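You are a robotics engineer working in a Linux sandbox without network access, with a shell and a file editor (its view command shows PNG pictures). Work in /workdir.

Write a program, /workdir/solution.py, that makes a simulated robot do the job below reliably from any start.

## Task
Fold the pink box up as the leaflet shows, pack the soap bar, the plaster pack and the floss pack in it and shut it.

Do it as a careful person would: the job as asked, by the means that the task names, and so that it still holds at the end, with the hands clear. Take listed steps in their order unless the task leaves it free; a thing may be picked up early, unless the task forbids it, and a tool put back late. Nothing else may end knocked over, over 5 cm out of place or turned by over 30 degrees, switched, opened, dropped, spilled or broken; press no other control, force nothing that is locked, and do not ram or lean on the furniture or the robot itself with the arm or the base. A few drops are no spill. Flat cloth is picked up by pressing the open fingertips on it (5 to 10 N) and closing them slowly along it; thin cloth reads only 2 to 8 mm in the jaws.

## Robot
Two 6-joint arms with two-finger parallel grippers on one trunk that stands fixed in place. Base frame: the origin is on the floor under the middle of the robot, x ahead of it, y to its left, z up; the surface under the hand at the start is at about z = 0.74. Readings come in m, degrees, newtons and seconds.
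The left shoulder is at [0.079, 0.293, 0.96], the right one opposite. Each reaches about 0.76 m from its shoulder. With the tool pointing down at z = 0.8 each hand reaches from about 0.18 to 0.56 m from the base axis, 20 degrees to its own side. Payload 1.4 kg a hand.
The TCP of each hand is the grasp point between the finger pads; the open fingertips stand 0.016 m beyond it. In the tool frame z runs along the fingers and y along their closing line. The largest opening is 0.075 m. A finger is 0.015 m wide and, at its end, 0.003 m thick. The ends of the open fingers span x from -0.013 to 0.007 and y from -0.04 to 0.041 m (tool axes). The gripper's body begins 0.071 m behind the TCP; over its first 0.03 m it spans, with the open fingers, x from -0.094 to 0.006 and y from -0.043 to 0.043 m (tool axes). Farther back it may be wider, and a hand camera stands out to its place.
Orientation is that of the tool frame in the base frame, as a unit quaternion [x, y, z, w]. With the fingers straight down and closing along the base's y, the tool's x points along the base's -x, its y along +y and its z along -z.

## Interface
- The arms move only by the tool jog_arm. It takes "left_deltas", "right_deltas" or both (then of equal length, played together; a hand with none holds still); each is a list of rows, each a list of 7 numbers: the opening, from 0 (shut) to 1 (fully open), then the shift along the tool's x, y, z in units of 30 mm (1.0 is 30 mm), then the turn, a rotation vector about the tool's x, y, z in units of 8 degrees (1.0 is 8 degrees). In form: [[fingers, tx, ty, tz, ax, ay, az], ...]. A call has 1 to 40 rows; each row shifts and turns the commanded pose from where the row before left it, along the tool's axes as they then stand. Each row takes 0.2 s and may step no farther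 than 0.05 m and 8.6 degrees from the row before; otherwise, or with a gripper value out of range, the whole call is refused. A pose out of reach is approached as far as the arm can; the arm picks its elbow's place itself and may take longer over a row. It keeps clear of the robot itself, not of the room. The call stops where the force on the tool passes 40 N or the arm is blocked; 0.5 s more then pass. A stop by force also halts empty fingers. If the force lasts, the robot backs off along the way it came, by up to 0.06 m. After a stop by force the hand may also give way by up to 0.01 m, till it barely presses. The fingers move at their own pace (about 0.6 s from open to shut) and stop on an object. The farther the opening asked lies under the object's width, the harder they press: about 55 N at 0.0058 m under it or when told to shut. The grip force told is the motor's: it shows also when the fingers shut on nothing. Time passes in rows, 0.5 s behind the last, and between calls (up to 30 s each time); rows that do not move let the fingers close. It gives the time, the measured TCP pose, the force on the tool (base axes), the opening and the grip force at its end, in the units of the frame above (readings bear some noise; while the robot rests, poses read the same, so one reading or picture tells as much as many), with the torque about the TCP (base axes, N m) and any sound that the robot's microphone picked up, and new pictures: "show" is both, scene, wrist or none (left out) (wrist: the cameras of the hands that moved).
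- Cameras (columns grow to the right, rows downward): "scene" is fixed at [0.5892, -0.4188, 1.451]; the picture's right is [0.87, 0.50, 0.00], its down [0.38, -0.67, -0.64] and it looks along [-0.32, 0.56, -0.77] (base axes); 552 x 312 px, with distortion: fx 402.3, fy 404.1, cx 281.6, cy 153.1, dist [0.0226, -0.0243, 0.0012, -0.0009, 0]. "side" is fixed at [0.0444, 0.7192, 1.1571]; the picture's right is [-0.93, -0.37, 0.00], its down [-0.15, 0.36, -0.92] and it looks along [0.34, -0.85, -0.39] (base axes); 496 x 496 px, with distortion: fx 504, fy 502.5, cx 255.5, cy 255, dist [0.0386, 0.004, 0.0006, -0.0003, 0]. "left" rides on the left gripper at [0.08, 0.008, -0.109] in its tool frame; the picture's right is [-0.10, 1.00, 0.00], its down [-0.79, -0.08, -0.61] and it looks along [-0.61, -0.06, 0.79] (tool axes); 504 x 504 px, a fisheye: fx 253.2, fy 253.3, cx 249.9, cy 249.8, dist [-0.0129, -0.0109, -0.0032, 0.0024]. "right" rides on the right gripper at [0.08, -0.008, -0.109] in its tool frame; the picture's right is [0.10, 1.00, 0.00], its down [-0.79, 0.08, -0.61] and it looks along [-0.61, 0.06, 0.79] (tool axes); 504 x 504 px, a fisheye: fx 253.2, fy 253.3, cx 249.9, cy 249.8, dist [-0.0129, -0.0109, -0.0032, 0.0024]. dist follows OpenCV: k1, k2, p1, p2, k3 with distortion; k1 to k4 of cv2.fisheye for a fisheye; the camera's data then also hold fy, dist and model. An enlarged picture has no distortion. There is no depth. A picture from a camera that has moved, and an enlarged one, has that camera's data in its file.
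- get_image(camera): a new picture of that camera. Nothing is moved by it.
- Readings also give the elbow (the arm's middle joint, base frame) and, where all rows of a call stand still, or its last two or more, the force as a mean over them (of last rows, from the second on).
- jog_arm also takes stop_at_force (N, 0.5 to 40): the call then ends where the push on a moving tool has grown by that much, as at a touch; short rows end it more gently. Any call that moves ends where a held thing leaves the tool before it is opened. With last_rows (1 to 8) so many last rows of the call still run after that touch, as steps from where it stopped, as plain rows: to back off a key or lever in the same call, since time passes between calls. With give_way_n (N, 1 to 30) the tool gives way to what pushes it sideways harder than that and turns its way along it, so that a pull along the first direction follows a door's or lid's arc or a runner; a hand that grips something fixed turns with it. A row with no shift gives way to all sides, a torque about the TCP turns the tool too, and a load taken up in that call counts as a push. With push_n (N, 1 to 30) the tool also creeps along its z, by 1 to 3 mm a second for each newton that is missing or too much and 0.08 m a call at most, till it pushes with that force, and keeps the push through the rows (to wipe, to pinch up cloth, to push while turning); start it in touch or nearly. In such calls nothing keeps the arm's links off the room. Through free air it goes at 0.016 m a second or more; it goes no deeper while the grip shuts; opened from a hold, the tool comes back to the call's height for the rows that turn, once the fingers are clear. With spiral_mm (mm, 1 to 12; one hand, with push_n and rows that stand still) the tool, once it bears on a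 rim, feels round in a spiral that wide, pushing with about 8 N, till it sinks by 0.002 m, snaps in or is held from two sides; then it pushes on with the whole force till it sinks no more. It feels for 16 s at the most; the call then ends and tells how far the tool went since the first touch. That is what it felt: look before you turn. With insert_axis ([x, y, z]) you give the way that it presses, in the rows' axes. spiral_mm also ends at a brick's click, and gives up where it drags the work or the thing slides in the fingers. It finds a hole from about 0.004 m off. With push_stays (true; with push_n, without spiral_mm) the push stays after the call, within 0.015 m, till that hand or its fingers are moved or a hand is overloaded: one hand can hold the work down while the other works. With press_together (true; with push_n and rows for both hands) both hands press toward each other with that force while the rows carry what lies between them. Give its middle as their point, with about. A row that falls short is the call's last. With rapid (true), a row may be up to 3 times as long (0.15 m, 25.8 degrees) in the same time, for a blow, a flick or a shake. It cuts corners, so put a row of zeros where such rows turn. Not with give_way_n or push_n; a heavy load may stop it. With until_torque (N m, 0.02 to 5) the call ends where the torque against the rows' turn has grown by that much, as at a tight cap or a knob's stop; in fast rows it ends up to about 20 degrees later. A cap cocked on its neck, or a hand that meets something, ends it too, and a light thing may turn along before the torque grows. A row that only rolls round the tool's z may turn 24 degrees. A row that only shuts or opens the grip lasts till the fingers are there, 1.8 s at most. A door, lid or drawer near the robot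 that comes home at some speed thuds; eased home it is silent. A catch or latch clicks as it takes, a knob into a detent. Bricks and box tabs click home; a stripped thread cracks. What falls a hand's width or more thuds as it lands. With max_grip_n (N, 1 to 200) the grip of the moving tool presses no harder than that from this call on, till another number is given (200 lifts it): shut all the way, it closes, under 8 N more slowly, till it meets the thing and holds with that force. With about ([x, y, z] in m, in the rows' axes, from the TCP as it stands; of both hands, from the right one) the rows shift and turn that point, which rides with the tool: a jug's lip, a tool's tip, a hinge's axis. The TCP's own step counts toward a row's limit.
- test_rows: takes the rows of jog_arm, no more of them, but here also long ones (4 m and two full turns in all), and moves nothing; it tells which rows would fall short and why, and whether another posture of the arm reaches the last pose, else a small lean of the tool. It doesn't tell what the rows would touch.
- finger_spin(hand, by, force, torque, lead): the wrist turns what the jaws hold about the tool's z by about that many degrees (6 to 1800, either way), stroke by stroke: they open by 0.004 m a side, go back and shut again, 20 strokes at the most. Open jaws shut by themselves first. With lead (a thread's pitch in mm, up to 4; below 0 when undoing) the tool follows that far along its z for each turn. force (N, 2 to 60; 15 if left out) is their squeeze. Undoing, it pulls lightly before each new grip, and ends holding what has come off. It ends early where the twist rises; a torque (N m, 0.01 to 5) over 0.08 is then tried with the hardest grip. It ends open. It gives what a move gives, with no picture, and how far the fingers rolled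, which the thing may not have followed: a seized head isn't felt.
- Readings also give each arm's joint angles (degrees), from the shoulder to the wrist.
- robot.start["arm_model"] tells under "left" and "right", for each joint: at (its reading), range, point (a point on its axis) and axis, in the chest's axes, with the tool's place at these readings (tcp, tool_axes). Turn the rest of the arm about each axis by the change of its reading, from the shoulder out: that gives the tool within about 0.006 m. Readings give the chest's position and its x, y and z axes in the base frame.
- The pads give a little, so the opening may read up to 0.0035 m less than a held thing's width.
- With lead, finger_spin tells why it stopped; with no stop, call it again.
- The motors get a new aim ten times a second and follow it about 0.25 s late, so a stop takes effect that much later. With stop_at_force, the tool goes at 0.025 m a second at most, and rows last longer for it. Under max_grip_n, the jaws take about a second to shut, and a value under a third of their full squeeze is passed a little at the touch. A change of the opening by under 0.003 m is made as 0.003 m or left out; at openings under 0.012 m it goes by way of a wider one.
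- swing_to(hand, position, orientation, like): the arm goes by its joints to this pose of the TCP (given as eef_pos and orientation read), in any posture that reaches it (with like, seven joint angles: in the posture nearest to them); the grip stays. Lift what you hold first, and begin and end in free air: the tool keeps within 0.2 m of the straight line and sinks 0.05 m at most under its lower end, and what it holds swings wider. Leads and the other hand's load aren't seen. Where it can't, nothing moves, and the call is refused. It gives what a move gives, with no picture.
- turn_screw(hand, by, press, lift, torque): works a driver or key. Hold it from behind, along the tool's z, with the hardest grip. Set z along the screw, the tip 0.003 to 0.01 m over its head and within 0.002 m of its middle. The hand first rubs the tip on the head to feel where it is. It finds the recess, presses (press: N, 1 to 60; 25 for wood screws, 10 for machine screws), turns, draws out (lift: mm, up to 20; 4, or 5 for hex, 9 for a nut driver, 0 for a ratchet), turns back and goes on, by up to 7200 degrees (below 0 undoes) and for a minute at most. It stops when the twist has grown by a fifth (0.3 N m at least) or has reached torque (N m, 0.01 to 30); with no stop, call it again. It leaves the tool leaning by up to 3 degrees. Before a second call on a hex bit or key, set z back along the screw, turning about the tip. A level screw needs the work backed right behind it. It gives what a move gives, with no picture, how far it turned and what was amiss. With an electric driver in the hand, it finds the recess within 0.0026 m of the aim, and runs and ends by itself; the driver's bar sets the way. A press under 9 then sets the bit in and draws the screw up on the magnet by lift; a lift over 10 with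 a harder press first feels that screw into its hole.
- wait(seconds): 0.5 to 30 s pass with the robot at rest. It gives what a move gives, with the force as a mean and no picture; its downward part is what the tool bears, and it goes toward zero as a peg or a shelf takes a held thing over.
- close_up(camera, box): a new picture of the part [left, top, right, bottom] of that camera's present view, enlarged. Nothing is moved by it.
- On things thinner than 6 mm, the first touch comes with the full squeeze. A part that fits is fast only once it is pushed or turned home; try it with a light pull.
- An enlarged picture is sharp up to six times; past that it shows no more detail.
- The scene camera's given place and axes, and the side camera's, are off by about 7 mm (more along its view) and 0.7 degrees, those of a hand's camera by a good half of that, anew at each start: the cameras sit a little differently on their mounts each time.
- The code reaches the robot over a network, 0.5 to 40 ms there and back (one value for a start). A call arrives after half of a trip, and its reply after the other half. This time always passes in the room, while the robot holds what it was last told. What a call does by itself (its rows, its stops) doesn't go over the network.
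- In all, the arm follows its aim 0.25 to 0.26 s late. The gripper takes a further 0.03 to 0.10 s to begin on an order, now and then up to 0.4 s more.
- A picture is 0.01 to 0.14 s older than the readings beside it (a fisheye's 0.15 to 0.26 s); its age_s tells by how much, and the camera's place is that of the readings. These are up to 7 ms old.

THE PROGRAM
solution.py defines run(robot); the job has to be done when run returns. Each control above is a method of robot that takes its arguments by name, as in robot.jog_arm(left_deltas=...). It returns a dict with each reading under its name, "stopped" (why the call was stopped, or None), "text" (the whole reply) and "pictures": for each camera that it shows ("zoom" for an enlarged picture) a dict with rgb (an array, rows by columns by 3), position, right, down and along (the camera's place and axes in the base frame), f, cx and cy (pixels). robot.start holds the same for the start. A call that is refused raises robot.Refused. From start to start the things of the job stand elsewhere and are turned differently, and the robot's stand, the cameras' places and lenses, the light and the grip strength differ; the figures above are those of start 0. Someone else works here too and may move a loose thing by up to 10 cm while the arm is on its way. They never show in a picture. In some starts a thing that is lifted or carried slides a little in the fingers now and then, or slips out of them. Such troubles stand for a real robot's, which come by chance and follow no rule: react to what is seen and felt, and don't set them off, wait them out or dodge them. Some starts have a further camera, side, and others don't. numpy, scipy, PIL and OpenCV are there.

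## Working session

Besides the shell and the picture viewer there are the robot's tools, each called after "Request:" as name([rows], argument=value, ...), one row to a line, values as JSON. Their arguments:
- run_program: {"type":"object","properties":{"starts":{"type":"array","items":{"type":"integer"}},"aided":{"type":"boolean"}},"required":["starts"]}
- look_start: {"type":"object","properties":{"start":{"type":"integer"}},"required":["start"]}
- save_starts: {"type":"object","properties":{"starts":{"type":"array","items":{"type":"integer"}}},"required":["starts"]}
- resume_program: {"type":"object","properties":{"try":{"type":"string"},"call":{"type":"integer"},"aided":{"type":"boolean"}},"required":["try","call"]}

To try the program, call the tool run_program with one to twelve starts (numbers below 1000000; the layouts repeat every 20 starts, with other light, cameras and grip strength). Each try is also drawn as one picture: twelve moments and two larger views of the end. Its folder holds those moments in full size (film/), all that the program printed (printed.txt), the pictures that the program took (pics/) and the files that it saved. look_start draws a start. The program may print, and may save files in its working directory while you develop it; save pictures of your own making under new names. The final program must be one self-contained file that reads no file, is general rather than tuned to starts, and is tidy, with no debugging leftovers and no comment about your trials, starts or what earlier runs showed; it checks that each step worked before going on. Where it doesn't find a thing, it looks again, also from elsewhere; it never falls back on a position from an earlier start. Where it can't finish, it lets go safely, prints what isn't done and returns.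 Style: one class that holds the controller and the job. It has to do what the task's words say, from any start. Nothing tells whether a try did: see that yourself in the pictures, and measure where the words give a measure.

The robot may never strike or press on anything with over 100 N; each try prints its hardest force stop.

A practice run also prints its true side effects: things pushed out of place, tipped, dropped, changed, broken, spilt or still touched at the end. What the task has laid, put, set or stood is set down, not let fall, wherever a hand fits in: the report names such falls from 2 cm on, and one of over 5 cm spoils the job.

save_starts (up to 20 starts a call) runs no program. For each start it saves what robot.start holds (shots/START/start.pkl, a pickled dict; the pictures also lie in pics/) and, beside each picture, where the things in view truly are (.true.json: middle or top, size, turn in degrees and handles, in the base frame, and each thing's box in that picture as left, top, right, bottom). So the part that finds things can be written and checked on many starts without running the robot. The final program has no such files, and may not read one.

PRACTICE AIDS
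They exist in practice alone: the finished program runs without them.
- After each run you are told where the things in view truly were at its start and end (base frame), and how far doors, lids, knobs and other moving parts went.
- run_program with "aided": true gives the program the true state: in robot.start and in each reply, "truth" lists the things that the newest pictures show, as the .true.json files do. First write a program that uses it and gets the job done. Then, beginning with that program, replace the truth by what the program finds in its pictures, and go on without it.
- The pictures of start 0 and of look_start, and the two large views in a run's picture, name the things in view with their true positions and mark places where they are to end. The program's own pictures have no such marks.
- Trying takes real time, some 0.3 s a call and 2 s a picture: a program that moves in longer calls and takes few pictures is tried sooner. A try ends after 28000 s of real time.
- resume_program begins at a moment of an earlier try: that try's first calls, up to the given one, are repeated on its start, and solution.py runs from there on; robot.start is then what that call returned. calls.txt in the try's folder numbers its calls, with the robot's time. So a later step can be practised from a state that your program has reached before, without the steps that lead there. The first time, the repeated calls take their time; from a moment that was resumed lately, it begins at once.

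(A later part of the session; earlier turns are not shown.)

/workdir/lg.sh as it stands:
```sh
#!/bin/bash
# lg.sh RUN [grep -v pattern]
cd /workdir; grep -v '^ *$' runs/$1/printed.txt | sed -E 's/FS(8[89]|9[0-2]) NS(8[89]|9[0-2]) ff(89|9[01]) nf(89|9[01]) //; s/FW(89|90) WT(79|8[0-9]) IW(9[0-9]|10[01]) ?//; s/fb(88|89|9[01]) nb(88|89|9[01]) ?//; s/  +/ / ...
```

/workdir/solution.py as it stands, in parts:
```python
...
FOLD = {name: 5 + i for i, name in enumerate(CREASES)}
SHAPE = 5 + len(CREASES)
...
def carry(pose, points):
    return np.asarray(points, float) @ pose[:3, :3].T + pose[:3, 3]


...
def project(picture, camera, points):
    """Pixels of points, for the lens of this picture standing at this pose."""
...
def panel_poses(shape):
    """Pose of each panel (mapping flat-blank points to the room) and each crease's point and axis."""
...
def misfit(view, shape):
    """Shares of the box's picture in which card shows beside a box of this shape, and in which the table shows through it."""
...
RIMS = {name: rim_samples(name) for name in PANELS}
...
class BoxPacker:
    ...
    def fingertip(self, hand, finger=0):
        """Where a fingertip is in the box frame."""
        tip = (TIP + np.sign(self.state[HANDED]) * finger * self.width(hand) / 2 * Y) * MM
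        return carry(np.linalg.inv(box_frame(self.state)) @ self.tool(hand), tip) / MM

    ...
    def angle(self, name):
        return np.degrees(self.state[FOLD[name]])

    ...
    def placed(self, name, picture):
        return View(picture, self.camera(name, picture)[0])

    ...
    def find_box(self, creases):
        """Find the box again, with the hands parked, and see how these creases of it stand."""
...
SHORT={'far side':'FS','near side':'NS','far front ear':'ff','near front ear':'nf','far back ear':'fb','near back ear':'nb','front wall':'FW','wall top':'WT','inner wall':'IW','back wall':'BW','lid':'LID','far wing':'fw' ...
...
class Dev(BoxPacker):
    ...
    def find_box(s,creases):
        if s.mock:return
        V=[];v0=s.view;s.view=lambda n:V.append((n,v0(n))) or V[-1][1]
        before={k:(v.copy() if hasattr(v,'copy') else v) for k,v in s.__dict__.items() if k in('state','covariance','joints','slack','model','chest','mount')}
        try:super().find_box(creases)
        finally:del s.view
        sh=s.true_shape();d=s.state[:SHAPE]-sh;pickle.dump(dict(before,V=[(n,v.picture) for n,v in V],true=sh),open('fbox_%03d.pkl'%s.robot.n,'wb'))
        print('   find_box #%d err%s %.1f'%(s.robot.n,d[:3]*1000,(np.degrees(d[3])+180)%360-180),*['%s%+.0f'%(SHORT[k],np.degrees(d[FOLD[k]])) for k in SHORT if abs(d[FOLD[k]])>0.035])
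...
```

View /workdir/pics/m.png

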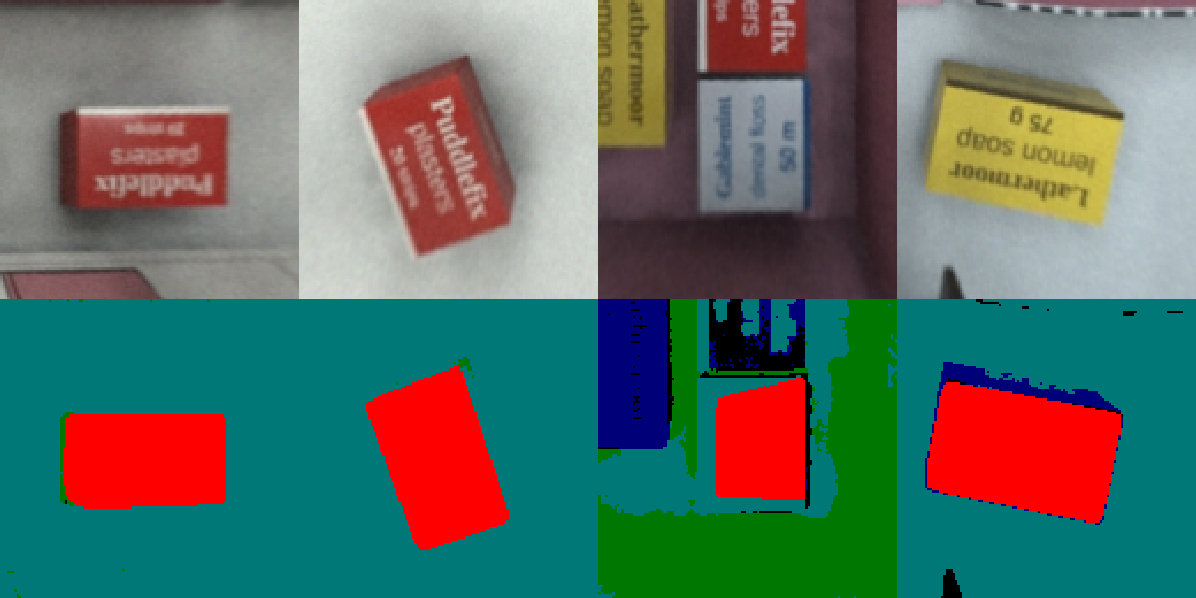

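```bash
cd /workdir && W=170 ./lg.sh 064_start10 | grep -v 'sight #' | cut -c1-150 | sed -n '14,200p' | grep -nE 'MISHAP|Mishap|find_box|CKPT|shift|look' | sed -n '1,200p' | awk 'NR<=12 || /MISHAP|Mishap|find_box|CKPT/ || NR%4==0' | head -60; ls runs/064_start1[03]/fbox* runs/064_start*/fbox* | sort -u
```

```text
1: look #55 right look_down: m[4] err[-3.1 -6. 0. ] -0.8 hand[-1. 0.4 -0.4]
3: 84.6 #56 CKPT cal: box(356 -39 28.0 t0) 
4: look #59 right pinch_lift: m[7] err[-3. -5.8 0. ] -0.8 hand[-0.1 0.8 -0. ]
5: look #75 right start_fold: m[4] err[-4.1 -6.2 0. ] -0.4 hand[-0.6 -0.5 0.4]
6: look #78 right pinch_lift: m[5] err[-4.2 -5.5 0. ] -0.4 hand[0.3 -0.2 -0.4]
8: look #98 right start_fold: m[4] err[-3. -5.4 0. ] -0.9 hand[-0.3 -0.4 -0.2]
9: look #103 left press_on: m[6] err[-3.3 -4.9 0. ] -0.9 hand[0.9 -0. 0.1]
10: look #108 right overfold: m[4] err[-3.6 -4.9 0. ] -1.0 hand[-0. -0.3 0.9]
11: look #123 right fold_sides: m[5] err[-3.4 -7.6 0. ] -1.0 hand[-0.2 -0.1 -0.2]
13: shift to [365. -30. 0.]
14: look #127 right grip_wall: m[9] err[-3.6 -6.8 0. ] -1.1 hand[0.9 -0.3 -0.4]
15:213.6 #131 MISHAP Failed ['fold_sides', 'make_room', 'shift_box', 'shift_box', 'grip_wall']: box(355 -40 28.0 t0) FS80 ff-1 fb-1
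16:Mishap: the wall is not between the fingers.
17: find_box #145 err[-4. -6. 0.] -1.1
20: look #148 right grip_wall: m[16] err[-4. -5.8 0. ] -1.1 hand[0.5 -0.8 -0.1]
24: look #176 right start_fold: m[2] err[-4.9 -6.7 0. ] -0.8 hand[0.1 -0.7 -0.3]
29: look #209 right overfold: m[2] err[-5. -5.4 0. ] -1.4 hand[0.1 0.7 0.2]
33: look #248 right fold_sides: m[1] err[-5. -5.7 0. ] -1.0 hand[0.1 0. -0.1]
34:392.5 #249 MISHAP Failed ['fold_sides', 'crease', 'crease']: box(377 -26 5.0 t0) FS79 NS14 ff-1 fb-1
35:Mishap: the near side does not stay up.
36: find_box #263 err[-3.9 -6.8 0. ] -0.9
37: look #266 left press_on: m[5] err[-3.5 -6.8 0. ] -1.0 hand[0.9 -0.6 -0.1]
42: look #290 right grip_wall: m[8] err[-5.1 -6.4 0. ] -1.2 hand[-0.1 -0.2 0. ]
46:467.5 #303 CKPT sides: box(354 -24 1.0 t0) FS79 NS79 ff-1 nf-1 fb-1 nb-1
47: look #307 right grip_wall: m[4] err[-5.8 -6.1 0. ] -1.3 hand[-0.9 -0.2 -0.2]
51: look #342 right grip_wall: m[4] err[-5.5 -5.9 0. ] -1.5 ff-9 fb-4 hand[-0. 0.3 0.2]
55:573.9 #370 CKPT ears: box(355 -26 0.0 t0) FS80 NS80 ff95 nf95 fb94 nb92
59: look #410 right start_fold: m[9] err[-3. -5.7 0. ] -1.1 ff-8 fb-3 nb-4 WT+7 IW-7 hand[0.4 0. -0.1]
69:729.1 #473 CKPT front: box(363 -20 1.0 t0) fb94 nb92 
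70: shift to [360. -90. 0.]
74: look #495 left pinch_lift: m[10] err[-5.9 -8.9 0. ] -1.5 fb-3 hand[-0.3 -1.7 0.4]
78: look #536 right press_on: m[20] err[-5.5 -5.5 0. ] -1.5 fb-3 hand[0.7 -0.4 -0.4]
83: look #572 left start_fold: m[0] err[-4.7 -5.2 0. ] -1.3 fb-3 fw-3 hand[-1.1 0.5 -0.7]
87: look #601 left overfold: m[21] err[-5.1 -6.5 0. ] -0.9 fb-2 hand[0.1 0.1 0.3]
92: look #632 right make_room: m[1] err[-5.5 -7.4 0. ] -0.6 fb-2 fw+13 hand[0.1 0.6 0.3]
96: look #657 left pinch_lift: m[8] err[-5.6 -6.5 0. ] -0.8 fb-2 fw+6 hand[0.1 -0.4 -0.1]
100: look #696 left fold_lid: m[56, 56] err[-6. -7.9 0. ] -1.4 hand[0. -0.1 -0. ]
102:1097.5 #697 CKPT lid: box(383 -83 1.0 t0) fb94 nb92 fw93 nw92 FL58
105: look #713 right make_room: m[4] err[-4.5 -8.2 0. ] -0.8 hand[-0. -0.1 -0.1]
110: look #753 right raise_back: m[0] err[-3.7 -7.6 0. ] -0.4 WT+2 hand[0.2 0.1 -0. ]
111:1199.7 #753 CKPT back: box(367 -33 1.0 t0) fb94 nb92 BW41 fw93 nw92 FL58
113:1248.0 #781 MISHAP Failed ['pack', 'pack_good', 'put_in', 'carry_path', 'leaning']: box(366 -33 2.0 t0) fb94 nb92 BW40 fw93 nw92 FL58
114:Mishap: the left arm cannot reach [0.508, -0.002, 0.829].
115: find_box #796 err[7.1 -16.1 0. ] 7.3 WT+2
119:1328.3 #837 CKPT packed: box(365 -34 3.0 t0) fb94 nb92 BW39 fw93 nw92 FL58
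123:1395.6 #878 CKPT end: box(365 -31 3.0 t0) fb94 nb92 BW39 LID88 fw89 nw92 FL90
runs/064_start10/fbox_145.pkl
runs/064_start10/fbox_263.pkl
runs/064_start10/fbox_796.pkl
runs/064_start11/fbox_171.pkl
runs/064_start11/fbox_923.pkl
runs/064_start13/fbox_1079.pkl
runs/064_start13/fbox_1108.pkl
runs/064_start13/fbox_165.pkl
runs/064_start13/fbox_330.pkl
runs/064_start2/fbox_820.pkl
runs/064_start3/fbox_818.pkl
runs/064_start7/fbox_796.pkl
```

```bash
cd /workdir && cat > dev/fb.py <<'E'
import pickle,sys,numpy as np,cv2,glob,time
sys.path.insert(0,'/workdir')
from solution import *
np.set_printoptions(precision=1,suppress=True)
def load(f):
    d=pickle.load(open(f,'rb'));s=object.__new__(BoxPacker);s.__dict__.update({k:v for k,v in d.items() if k not in('V','true')})
    P=dict(d['V']);s.view=lambda n:s.placed(n,P[n]);return s,d,P
def err(s,d):
    e=s.state[:SHAPE]-d['true'];return '%s %.1f'%(e[:2]*1000,(np.degrees(e[3])+180)%360-180)+''.join(' %s%+.0f'%(SHORT[k],np.degrees(e[FOLD[k]])) for k in SHORT if abs(e[FOLD[k]])>0.06)
def draw(s,P):
    out=[]
    for n,p in P.items():
        im=p['rgb'].copy();v=s.placed(n,p)
        for name,pose in panel_poses(s.state)[0].items():
            for u in project(p,v.camera,carry(pose,RIMS[name][0])):cv2.circle(im,tuple(int(round(x)) for x in u),0,(0,255,0),-1)
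        out.append(cv2.copyMakeBorder(im,0,504-im.shape[0],0,0,cv2.BORDER_CONSTANT))
    return np.hstack(out)
if __name__=='__main__':
    fs=sorted(glob.glob('runs/*/fbox*.pkl')) if len(sys.argv)<2 else ['runs/%s/fbox_%s.pkl'%tuple(a.split(':')) for a in sys.argv[1:]]
    for f in fs:
        s,d,P=load(f);o=f[5:-4]+' was '+err(s,d);t=time.time()
        cre=['far side','near side'] if s.angle('inner wall')<60 else ['flap','far wing','near wing'] if s.angle('back wall')<10 else ['back wall','lid']
        sb=s.search_box
        def sb2(v):sb(v);globals().update(mid=err(s,d))
        s.search_box=sb2
        s.find_box(cre);print(o,'| search',mid,'| end',err(s,d),[round(misfit(s.placed(n,p),s.state).sum(),3) for n,p in P.items()],'%.0fs'%(time.time()-t))
    cv2.imwrite('pics/m.png',draw(s,P)[...,::-1])
E
python3 dev/fb.py; python3 dev/fb.py 064_start10:796 >/dev/null
```

```text
064_start10/fbox_145 was [-3.6 -6.8] -1.1 | search [-3.6 -6.8] -1.1 | end [-3.9 -6. ] -1.1 [np.float64(0.282), np.float64(0.0), np.float64(0.033)] 1s
064_start10/fbox_263 was [-5.  -5.7] -1.0 | search [-5.  -9.7] -1.0 | end [-3.9 -6.7] -0.9 [np.float64(0.284), np.float64(0.0), np.float64(0.001)] 1s
064_start10/fbox_796 was [-2.8 -8.4] -1.4 | search [-2.8 -4.4] -1.4 | end [  7. -16.] 7.3 [np.float64(0.53), np.float64(0.077), np.float64(0.067)] 1s
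064_start11/fbox_171 was [-1.8 -2. ] 0.0 | search [-1.8 -6. ] 0.0 | end [-1.8 -3.1] -0.1 [np.float64(0.0), np.float64(0.03), np.float64(0.0)] 2s
064_start11/fbox_923 was [-4.4 -0.5] 0.9 nb-5 WT-5 IW+5 BW+44 LID-51 FL+24 | search [-4.4 -4.5] 0.9 nb-5 WT-5 IW+5 BW+44 LID-51 FL+24 | end [-3.  -4.6] 0.0 nb-5 WT-5 IW+5 BW+38 LID-38 fw+7 FL+23 [np.float64(0.036), np.float64(0.006), np.float64(0.031)] 1s
064_start13/fbox_1079 was [335.9 238.5] 109.1 nb-4 | search [315.9 210.5] 94.1 nb-4 | end [315.9 210.5] 94.1 nb-4 BW+54 [np.float64(0.184), np.float64(0.161), np.float64(0.737)] 1s
064_start13/fbox_1108 was [327.9 106.5] 70.1 nb-4 BW+54 | search [395.9  42.5] 94.1 nb-4 BW+54 | end [395.9  42.5] 94.1 nb-4 BW+19 [np.float64(0.805), np.float64(0.102), np.float64(0.332)] 1s
064_start13/fbox_165 was [ 3.9 -5.8] -0.4 | search [ 3.9 -1.8] -0.4 | end [ 2.7 -5. ] -0.3 [np.float64(0.004), np.float64(0.0), np.float64(0.002)] 2s
064_start13/fbox_330 was [ 4.7 -4.7] -0.7 | search [ 4.7 -4.7] -0.7 | end [-13.9  -6.9] -5.6 FS+12 NS-9 [np.float64(0.043), np.float64(0.108), np.float64(0.067)] 2s
064_start2/fbox_820 was [ 2.5 -0.6] 0.3 BW+43 LID-49 FL+25 | search [ 2.5 -0.6] 0.3 BW+43 LID-49 FL+25 | end [ 3.1 -2. ] -0.5 BW+40 LID-41 fw+6 FL+23 [np.float64(0.037), np.float64(0.004), np.float64(0.021)] 2s
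064_start3/fbox_818 was [5.4 7.8] 1.6 nb+4 BW+42 LID-47 FL+26 | search [5.4 3.8] 1.6 nb+4 BW+42 LID-47 FL+26 | end [7.4 1.3] 0.3 nb+4 BW+43 LID-44 fw+6 FL+24 [np.float64(0.012), np.float64(0.006), np.float64(0.017)] 1s
064_start7/fbox_796 was [8.2 5.5] 1.2 BW+44 LID-53 FL+26 | search [8.2 9.5] -1.8 BW+44 LID-53 FL+26 | end [10.9  3.3] -0.8 BW+41 LID-47 FL+25 [np.float64(0.007), np.float64(0.012), np.float64(0.024)] 1s
```

View /workdir/pics/m.png

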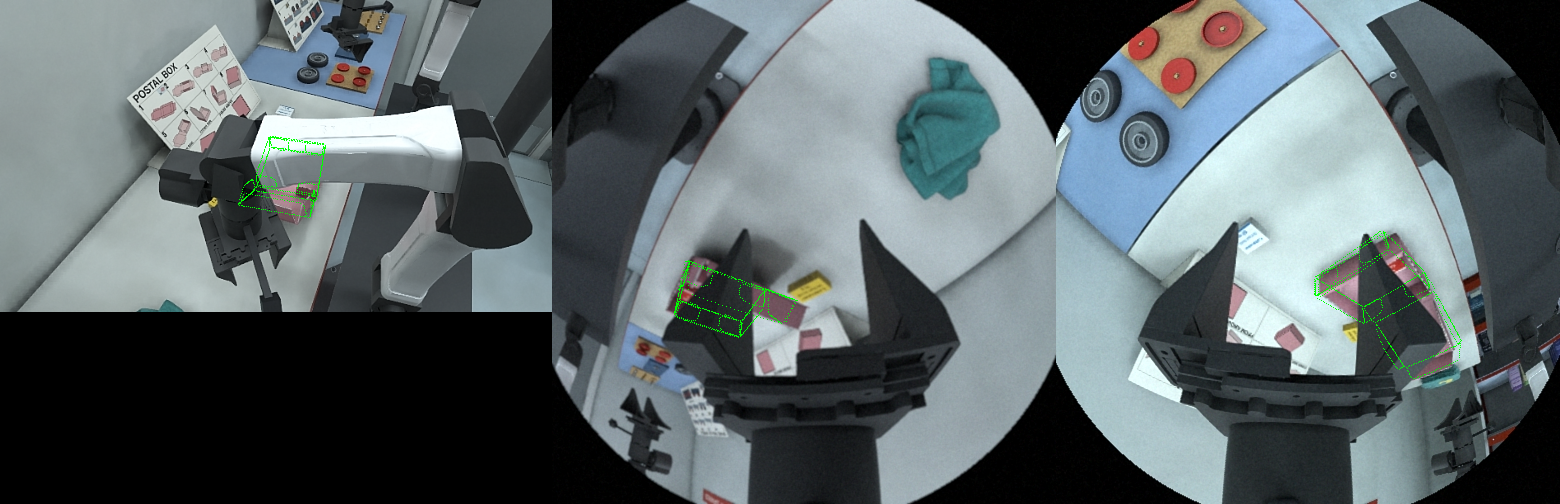

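```bash
cd /workdir && cat dev/jl.py; python3 dev/jl.py 064_start11 56 92 | cut -c1-150; python3 dev/pin.py 064_start11 064_start13 064_start10
```

```text
import pickle,sys,numpy as np
np.set_printoptions(precision=1,suppress=True)
f=open('runs/%s/jogs.pkl'%sys.argv[1],'rb');a,b=int(sys.argv[2]),int(sys.argv[3])
while True:
    try:d=pickle.load(f)
    except EOFError:break
    r=d['reading']
    if a<=d['n']<=b:print(d['n'],d['who'],*['%s %s w%.1f F%s g%.0f'%(h[0],np.array(r[h+'_eef_pos'])*1000,r[h+'_width']*1000,np.round(r[h+'_force']),r[h+'_grip_force']) for h in d['steps']],r.get('heard',''),r['stopped'] or '')
56 park r [ 295.7 -361.3  981.8] w75.1 F[ 1. -0.  0.] g0  
57 pinch_lift r [380.7 -61.6 775.4] w61.9 F[-1. -1.  0.] g0  
60 pinch_lift r [380.3 -62.4 768.4] w61.9 F[-0. -0.  0.] g0  
61 pinch_lift r [379.5 -61.4 765. ] w61.9 F[1. 1. 0.] g0  
62 pinch_lift r [370.1 -68.5 751.8] w61.6 F[ 1.  0. 26.] g0  
63 jaws r [369.8 -68.7 751.5] w52.0 F[-1. -1. 26.] g14  
64 pinch_lift r [375.8 -66.5 761.9] w47.3 F[ 0.  1. 20.] g9  
66 let_go r [387.3 -64.2 762.3] w2.0 F[ 1. -1.  1.] g0  
67 jaws r [384.4 -65.  763.8] w23.9 F[-1. -1. -0.] g0  
68 let_go r [382.7 -65.4 801.4] w23.9 F[-2. -2. -1.] g0  
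69 start_fold r [389.1 -57.9 810.4] w74.7 F[ 0. -0.  0.] g0  
72 pinch_lift r [377.8 -60.9 774.4] w61.7 F[0. 1. 1.] g0  
75 pinch_lift r [377.3 -61.9 767.8] w61.7 F[-1. -0.  0.] g0  
76 pinch_lift r [376.5 -62.6 766.7] w61.7 F[-0.  1. -0.] g0  
77 pinch_lift r [375.  -61.3 764.6] w61.7 F[ 1.  1. -1.] g0  
78 pinch_lift r [374.8 -63.1 763.7] w61.7 F[-1.  1.  1.] g0  
79 pinch_lift r [367.6 -70.1 752.6] w61.4 F[ 2.  1. 27.] g0  
80 jaws r [367.9 -70.2 752.1] w52.4 F[-1.  0. 27.] g14  
81 pinch_lift r [372.5 -68.  762.1] w46.8 F[ 1.  1. 20.] g13  
83 let_go r [385.  -63.9 763.1] w3.2 F[-0. -1. -0.] g0  
84 jaws r [383.  -65.2 763.8] w27.4 F[ 0. -1.  1.] g0  
85 let_go r [381.1 -67.9 802.1] w27.4 F[-1.  1. -1.] g0  
86 start_fold r [386.7 -59.3 810.8] w75.1 F[-0.  0. -1.] g0  
89 pinch_lift r [373.5 -61.5 774.6] w61.9 F[-1.  0.  0.] g0  
92 pinch_lift r [374.1 -62.  767.9] w61.9 F[-0. -0. -0.] g0  
064_start11 #59 nfe -0>0 w62/52/47/2 mv4; #74 fs -0>0 w61/52/47/3 mv3; #91 nfe 0>0 w62/53/48/30 mv7; #110 nbe 0>0 w62/52/46/2 mv4; #125 nfe 0>0 w62/53/47/21 mv4; #143 nfe 0>0 w62/51/47/15 mv5; #174 ns 0>10 w62/55/48/45 mv1; #195 ns 10>19 w62/52/46/45 mv1; #255 fs 0>7 w62/59/58/44 mv4; #274 fs 7>17 w62/57/48/46 mv3; #387 iw -0>8 w69/63/51/49 mv1; #408 iw 8>17 w68/58/52/44 mv2; #519 f 0>10 w54/50/49/38 mv1; #538 f 10>21 w54/48/40/37 mv1; #579 fw 0>9 w54/51/50/44 mv1; #597 fw 9>21 w54/51/48/37 mv1; #658 nw 0>12 w54/50/49/40 mv1; #679 nw 12>24 w54/47/43/37 mv0
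064_start13 #59 iw -0>98 w62/56 mv321; #76 ns 4>3 w62/53/45/2 mv4; #106 ns 5>4 w62/55/54/34 mv4; #123 ns 4>6 w62/55/43/2 mv7; #168 ns 6>4 w62/55/45/3 mv14; #183 ns 4>4 w62/56/46/2 mv14; #224 ns 6>12 w63/55/54/45 mv2; #243 ns 12>20 w62/54/52/45 mv4; #300 fs 0>5 w61/58/58/45 mv4; #381 fs 5>9 w62/56/56/50 mv2; #400 fs 9>18 w62/56/48/46 mv4; #529 iw 0>10 w69/61/52/48 mv1; #550 iw 10>19 w68/59/45/44 mv0; #664 f 0>13 w54/51/50/40 mv1; #683 f 13>23 w54/48/38/37 mv5; #722 fw 0>8 w53/50/49/24 mv2; #739 fw 8>20 w54/51/48/38 mv2; #800 nw 0>12 w55/49/48/40 mv1; #819 nw 12>21 w53/48/44/38 mv1
064_start10 #59 fs 0>7 w61/55/54/29 mv3; #78 fs 7>16 w62/54/46/46 mv4; #162 ns 0>7 w62/57/56/40 mv2; #179 ns 7>13 w62/57/50/46 mv4; #373 iw -0>10 w69/64/57/43 mv1; #392 iw 10>17 w68/57/45/44 mv1; #495 f 0>13 w54/50/50/40 mv2; #515 f 13>22 w54/48/40/37 mv3; #556 fw 0>10 w54/53/52/30 mv1; #575 fw 10>20 w54/51/50/40 mv4; #636 nw 0>12 w54/49/48/47 mv1; #657 nw 12>21 w54/48/41/38 mv0
```

```bash
cd /workdir && W=150 ./lg.sh 064_start10 | sed -n '/#197/,/CKPT sides/p' | head -24; python3 dev/jl.py 064_start10 205 222 | cut -c1-110;  python3 dev/jl.py 064_start10 268 280 | cut -c1-110; python3 dev/jl.py 064_start10 124 132 | cut -c1-110;python3 dev/jl.py 064_start10 146 153 | cut -c1-110
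```

```text
205 press_on l [352.1  45.4 764.2] w0.0 F[-0.  0.  0.] g44  
206 press_on l [348.9  44.9 753.6] w0.0 F[ 0.  1. 24.] g45  
207 overfold r [252.7 -76.6 764.8] w62.8 F[-2. -2.  5.] g0  
210 overfold r [310.2 -73.4 802.5] w63.0 F[ 1.  0. -2.] g0  
211 overfold r [334.7 -70.8 813.1] w63.0 F[-2. -1. -0.] g0  
212 overfold r [326.3 -75.6 805.9] w63.0 F[-1. -1.  0.] g0  
213 overfold r [332.7 -77.9 805.6] w63.0 F[-2.  0.  0.] g0  
214 overfold r [339.2 -77.1 803.3] w63.0 F[ 0. -1.  0.] g0  
215 overfold r [344.1 -78.1 800.1] w63.0 F[-2. -1.  0.] g0  
216 overfold r [346.1 -78.8 794.5] w63.0 F[-0.  0.  1.] g0  
217 overfold r [350.  -79.7 789.4] w63.0 F[-2. -0. -0.] g0  
218 overfold r [350.3 -79.5 787.5] w63.0 F[-0. -1.  0.] g0  
219 overfold r [350.3 -79.5 787.5] w63.0 F[-0.  1.  1.] g0  
221 overfold r [282.8 -80.6 797.7] w63.0 F[0. 0. 0.] g0  
222 fold_sides l [351.8  69.  796.4] w0.0 F[ 1. -1. -0.] g45  
268 press_on l [355.   43.5 752.7] w0.0 F[-1.  2. 24.] g44  
269 overfold r [268.4 -89.4 765.3] w63.3 F[-0.  0.  1.] g0  
272 overfold r [303.4 -88.4 796.4] w63.7 F[-4. -1.  1.] g2  
273 overfold r [311.4 -88.  800.2] w63.7 F[-5. -3.  1.] g3  
274 overfold r [330.3 -85.4 804.4] w63.7 F[-3. -2.  2.] g2  
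275 overfold r [331.1 -85.2 803.4] w63.7 F[-4. -1.  2.] g2  
276 overfold r [334.3 -85.3 801.1] w63.7 F[-5. -1.  3.] g2  
277 overfold r [341.  -84.7 797.9] w63.7 F[-5. -2.  3.] g1  
278 overfold r [349.8 -83.5 794.2] w63.5 F[-5. -1.  2.] g2  
279 overfold r [355.1 -83.2 790.4] w63.5 F[-3. -0.  4.] g2  
280 overfold r [355.5 -82.9 789.5] w63.5 F[-4. -0.  5.] g1  
124 park l [289.4 365.1 981.1] w0.0 F[ 1.  0. -0.] g42  
125 grip_wall r [444.3  -2.9 822.3] w35.7 F[-2. -2. -0.] g0  
128 grip_wall r [436.8   2.1 785.2] w35.7 F[ 2.  1. -1.] g0  
129 grip_wall r [439.6   2.5 788.1] w35.7 F[-3. -2.  1.] g0  
130 grip_wall r [440.1   3.7 787.9] w35.7 F[-0.  0.  0.] g0  
131 grip_wall r [434.9  -0.9 778.2] w35.7 F[2. 1. 1.] g0  
132 let_go l [291.8 364.6 983.1] w0.0 F[ 0. -0. -0.] g41  
146 grip_wall r [453.1  -9.5 817.1] w35.9 F[-2. -2. -1.] g0  
149 grip_wall r [441.6  -1.4 782.6] w35.9 F[ 4.  2. -1.] g0  
150 grip_wall r [441.3   0.2 785.1] w35.9 F[ 0. -1. -1.] g0  
151 jaws r [440.8   1.  788. ] w2.1 F[-3. -3. -0.] g58  
152 make_room r [458.7 -29.4 787.5] w2.3 F[-1. -1.  0.] g25  
153 make_room r [459.  -29.3 787. ] w2.3 F[-2. -0.  0.] g25  
```

```bash
cd /workdir && cat > dev/lk.py <<'E'
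import pickle,sys,numpy as np,cv2
sys.path.insert(0,'/workdir')
from solution import *
np.set_printoptions(precision=1,suppress=True)
out=[]
for spec in sys.argv[1:]:
    run,n=spec.split(':');d=pickle.load(open('runs/%s/look_%03d.pkl'%(run,int(n)),'rb'));s=object.__new__(BoxPacker);s.__dict__.update(d);s.state=d['after'];h=d['name']
    v=s.placed(h,d['picture']);im=d['picture']['rgb'].copy()
    for name,pose in panel_poses(s.state)[0].items():
        for u in project(v.picture,v.camera,carry(pose,RIMS[name][0])):cv2.circle(im,tuple(int(round(x)) for x in u),0,(0,255,0),-1)
    print(spec,h,'tips',s.fingertip(h,1),s.fingertip(h,-1),'box',d['true'][:2]*1000,np.degrees(d['true'][3]).round(),{SHORT[k]:int(np.degrees(d['true'][FOLD[k]])) for k in SHORT if abs(d['true'][FOLD[k]])>.03},np.degrees(s.joints[h]))
    out.append(im[40:400,40:464])
cv2.imwrite('pics/m.png',np.hstack(out)[...,::-1])
E
ls runs/064_start10/look_2[0-7]*; python3 dev/lk.py 064_start10:209 064_start10:233 064_start10:271; python3 dev/jl.py 064_start10 228 236 | cut -c1-110;
```

```text
runs/064_start10/look_204.pkl
runs/064_start10/look_209.pkl
runs/064_start10/look_224.pkl
runs/064_start10/look_228.pkl
runs/064_start10/look_233.pkl
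runs/064_start10/look_248.pkl
runs/064_start10/look_266.pkl
runs/064_start10/look_271.pkl
064_start10:209 right tips [-143.3  -51.7    5. ] [-80.5 -51.6   5.5] box [369. -25.] 2.0 {'FS': 79, 'NS': 12} [ 43.4  16.7 145.2  -4.9  69.4 -43.6]
064_start10:233 right tips [-135.2  -55.9   24.5] [-72.2 -55.9  25. ] box [377. -26.] 5.0 {'FS': 79, 'NS': 13} [ 38.8  13.7 141.3   4.9  67.3 -51.2]
064_start10:271 right tips [-141.1  -55.7    5.6] [-77.8 -55.3   6.2] box [377. -26.] 5.0 {'FS': 79, 'NS': 13} [ 39.   17.6 142.8  -0.2  67.3 -51.6]
229 press_on l [356.5  44.2 764.9] w0.0 F[-2.  1. -0.] g45  
230 press_on l [352.2  44.8 753. ] w0.0 F[-1.  2. 27.] g45  
231 overfold r [271.1 -88.3 784.7] w63.0 F[0. 0. 0.] g0  
234 overfold r [335.5 -74.7 812.4] w63.0 F[-0.  0.  0.] g0  
235 overfold r [344.6 -74.8 813.6] w63.0 F[-0. -1. -0.] g0  
236 overfold r [337.6 -80.3 805.5] w63.0 F[-0. -0.  0.] g0  
```

```bash
cd /workdir && cat dev/rows.py | head -20; python3 - <<'E'
import pickle,numpy as np
np.set_printoptions(precision=1,suppress=True,linewidth=200)
f=open('runs/064_start10/jogs.pkl','rb')
while True:
    try:d=pickle.load(f)
    except EOFError:break
    if 125<=d['n']<=131 or 146<=d['n']<=151:
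        r=d['reading'];st=d['steps']['right']
        print(d['n'],len(st),'cmd',st[-1][0][:3,3]*1000,'read',np.array(r['right_eef_pos'])*1000,r['right_joint angles'],r['right_force'],r['right_wrist_torque'])
E
python3 -c "
import pickle;d=pickle.load(open('/workdir/shots/10/start.pkl','rb'));print(d['arm_model']['right']['range'])"
```

```text
import pickle,sys,numpy as np
sys.path.insert(0,'/workdir')
from solution import *
import mock
np.set_printoptions(precision=0,suppress=True,linewidth=200)
s=mock.job(int(sys.argv[1].split('start')[1])%20)
f=open('runs/%s/jogs.pkl'%sys.argv[1],'rb');a,b=int(sys.argv[2]),int(sys.argv[3]);k=int(sys.argv[4]) if len(sys.argv)>4 else 3
while True:
    try:d=pickle.load(f)
    except EOFError:break
    r=d['reading']
    if a<=d['n']<=b:
        for h,rows in d['steps'].items():
            print(d['n'],d['who'],h,'t%.1f'%r['time'],len(rows),'q0',np.degrees(d['q0'][h]),'->',np.array(r[h+'_joint angles'])[JOINTS],*[v for kk,v in r.items() if 'reach' in kk])
            q=d['q0'][h]
            for i,(p,w) in enumerate(rows):
                q2=s.inverse(h,p,q);q=q if q2 is None else q2
                if k and (i%k==k-1 or i==len(rows)-1):print('     ',i,p[:3,3]*1000,p[:3,2]*100,None if q2 is None else np.degrees(q))
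125 7 cmd [448.4  -2.2 824.6] read [444.3  -2.9 822.3] [38.7, 65.1, 0.0, 39.7, 79.1, 78.3, -78.0] [-2.4, -1.8, -0.2] [0.04, 0.01, -0.01]
128 3 cmd [438.4   2.4 785.9] read [436.8   2.1 785.2] [39.7, 65.7, 0.0, 46.9, 71.2, 78.2, -76.5] [1.7, 1.2, -1.0] [-0.01, 0.01, 0.01]
129 1 cmd [440.1   2.7 786.5] read [439.6   2.5 788.1] [39.5, 65.8, 0.0, 46.0, 71.7, 78.2, -76.6] [-3.2, -1.7, 0.9] [-0.01, -0.02, -0.02]
130 1 cmd [439.3   2.3 784.2] read [440.1   3.7 787.9] [39.6, 65.9, 0.0, 46.0, 71.4, 78.2, -76.5] [-0.4, 0.0, 0.4] [0.02, 0.0, -0.01]
131 1 cmd [437.8   0.8 782.2] read [434.9  -0.9 778.2] [39.5, 65.7, 0.0, 48.6, 70.1, 78.2, -76.5] [1.8, 1.0, 0.7] [0.01, -0.03, -0.02]
146 14 cmd [453.6  -9.4 822.4] read [453.1  -9.5 817.1] [34.3, 65.8, 0.0, 39.6, 79.0, 69.1, -82.2] [-1.9, -1.6, -0.8] [0.01, -0.01, 0.03]
149 3 cmd [440.9   0.9 785.5] read [441.6  -1.4 782.6] [35.7, 65.2, 0.0, 48.8, 69.8, 68.8, -80.2] [3.5, 1.8, -0.6] [-0.01, -0.02, 0.0]
150 1 cmd [440.6   2.8 788.2] read [441.3   0.2 785.1] [35.9, 65.1, 0.0, 48.3, 70.2, 68.9, -80.0] [0.2, -0.6, -0.6] [0.0, -0.03, 0.01]
151 1 cmd [440.6   2.8 788.2] read [440.8   1.  788. ] [36.0, 65.3, 0.0, 47.3, 71.3, 68.7, -80.0] [-3.0, -3.0, -0.2] [-0.01, -0.07, 0.05]
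[[-148.0, 173.0], [-88.0, 118.0], [0.0, 0.0], [2.0, 175.0], [-88.0, 88.0], [2.0, 178.0], [-118.0, 118.0]]
```

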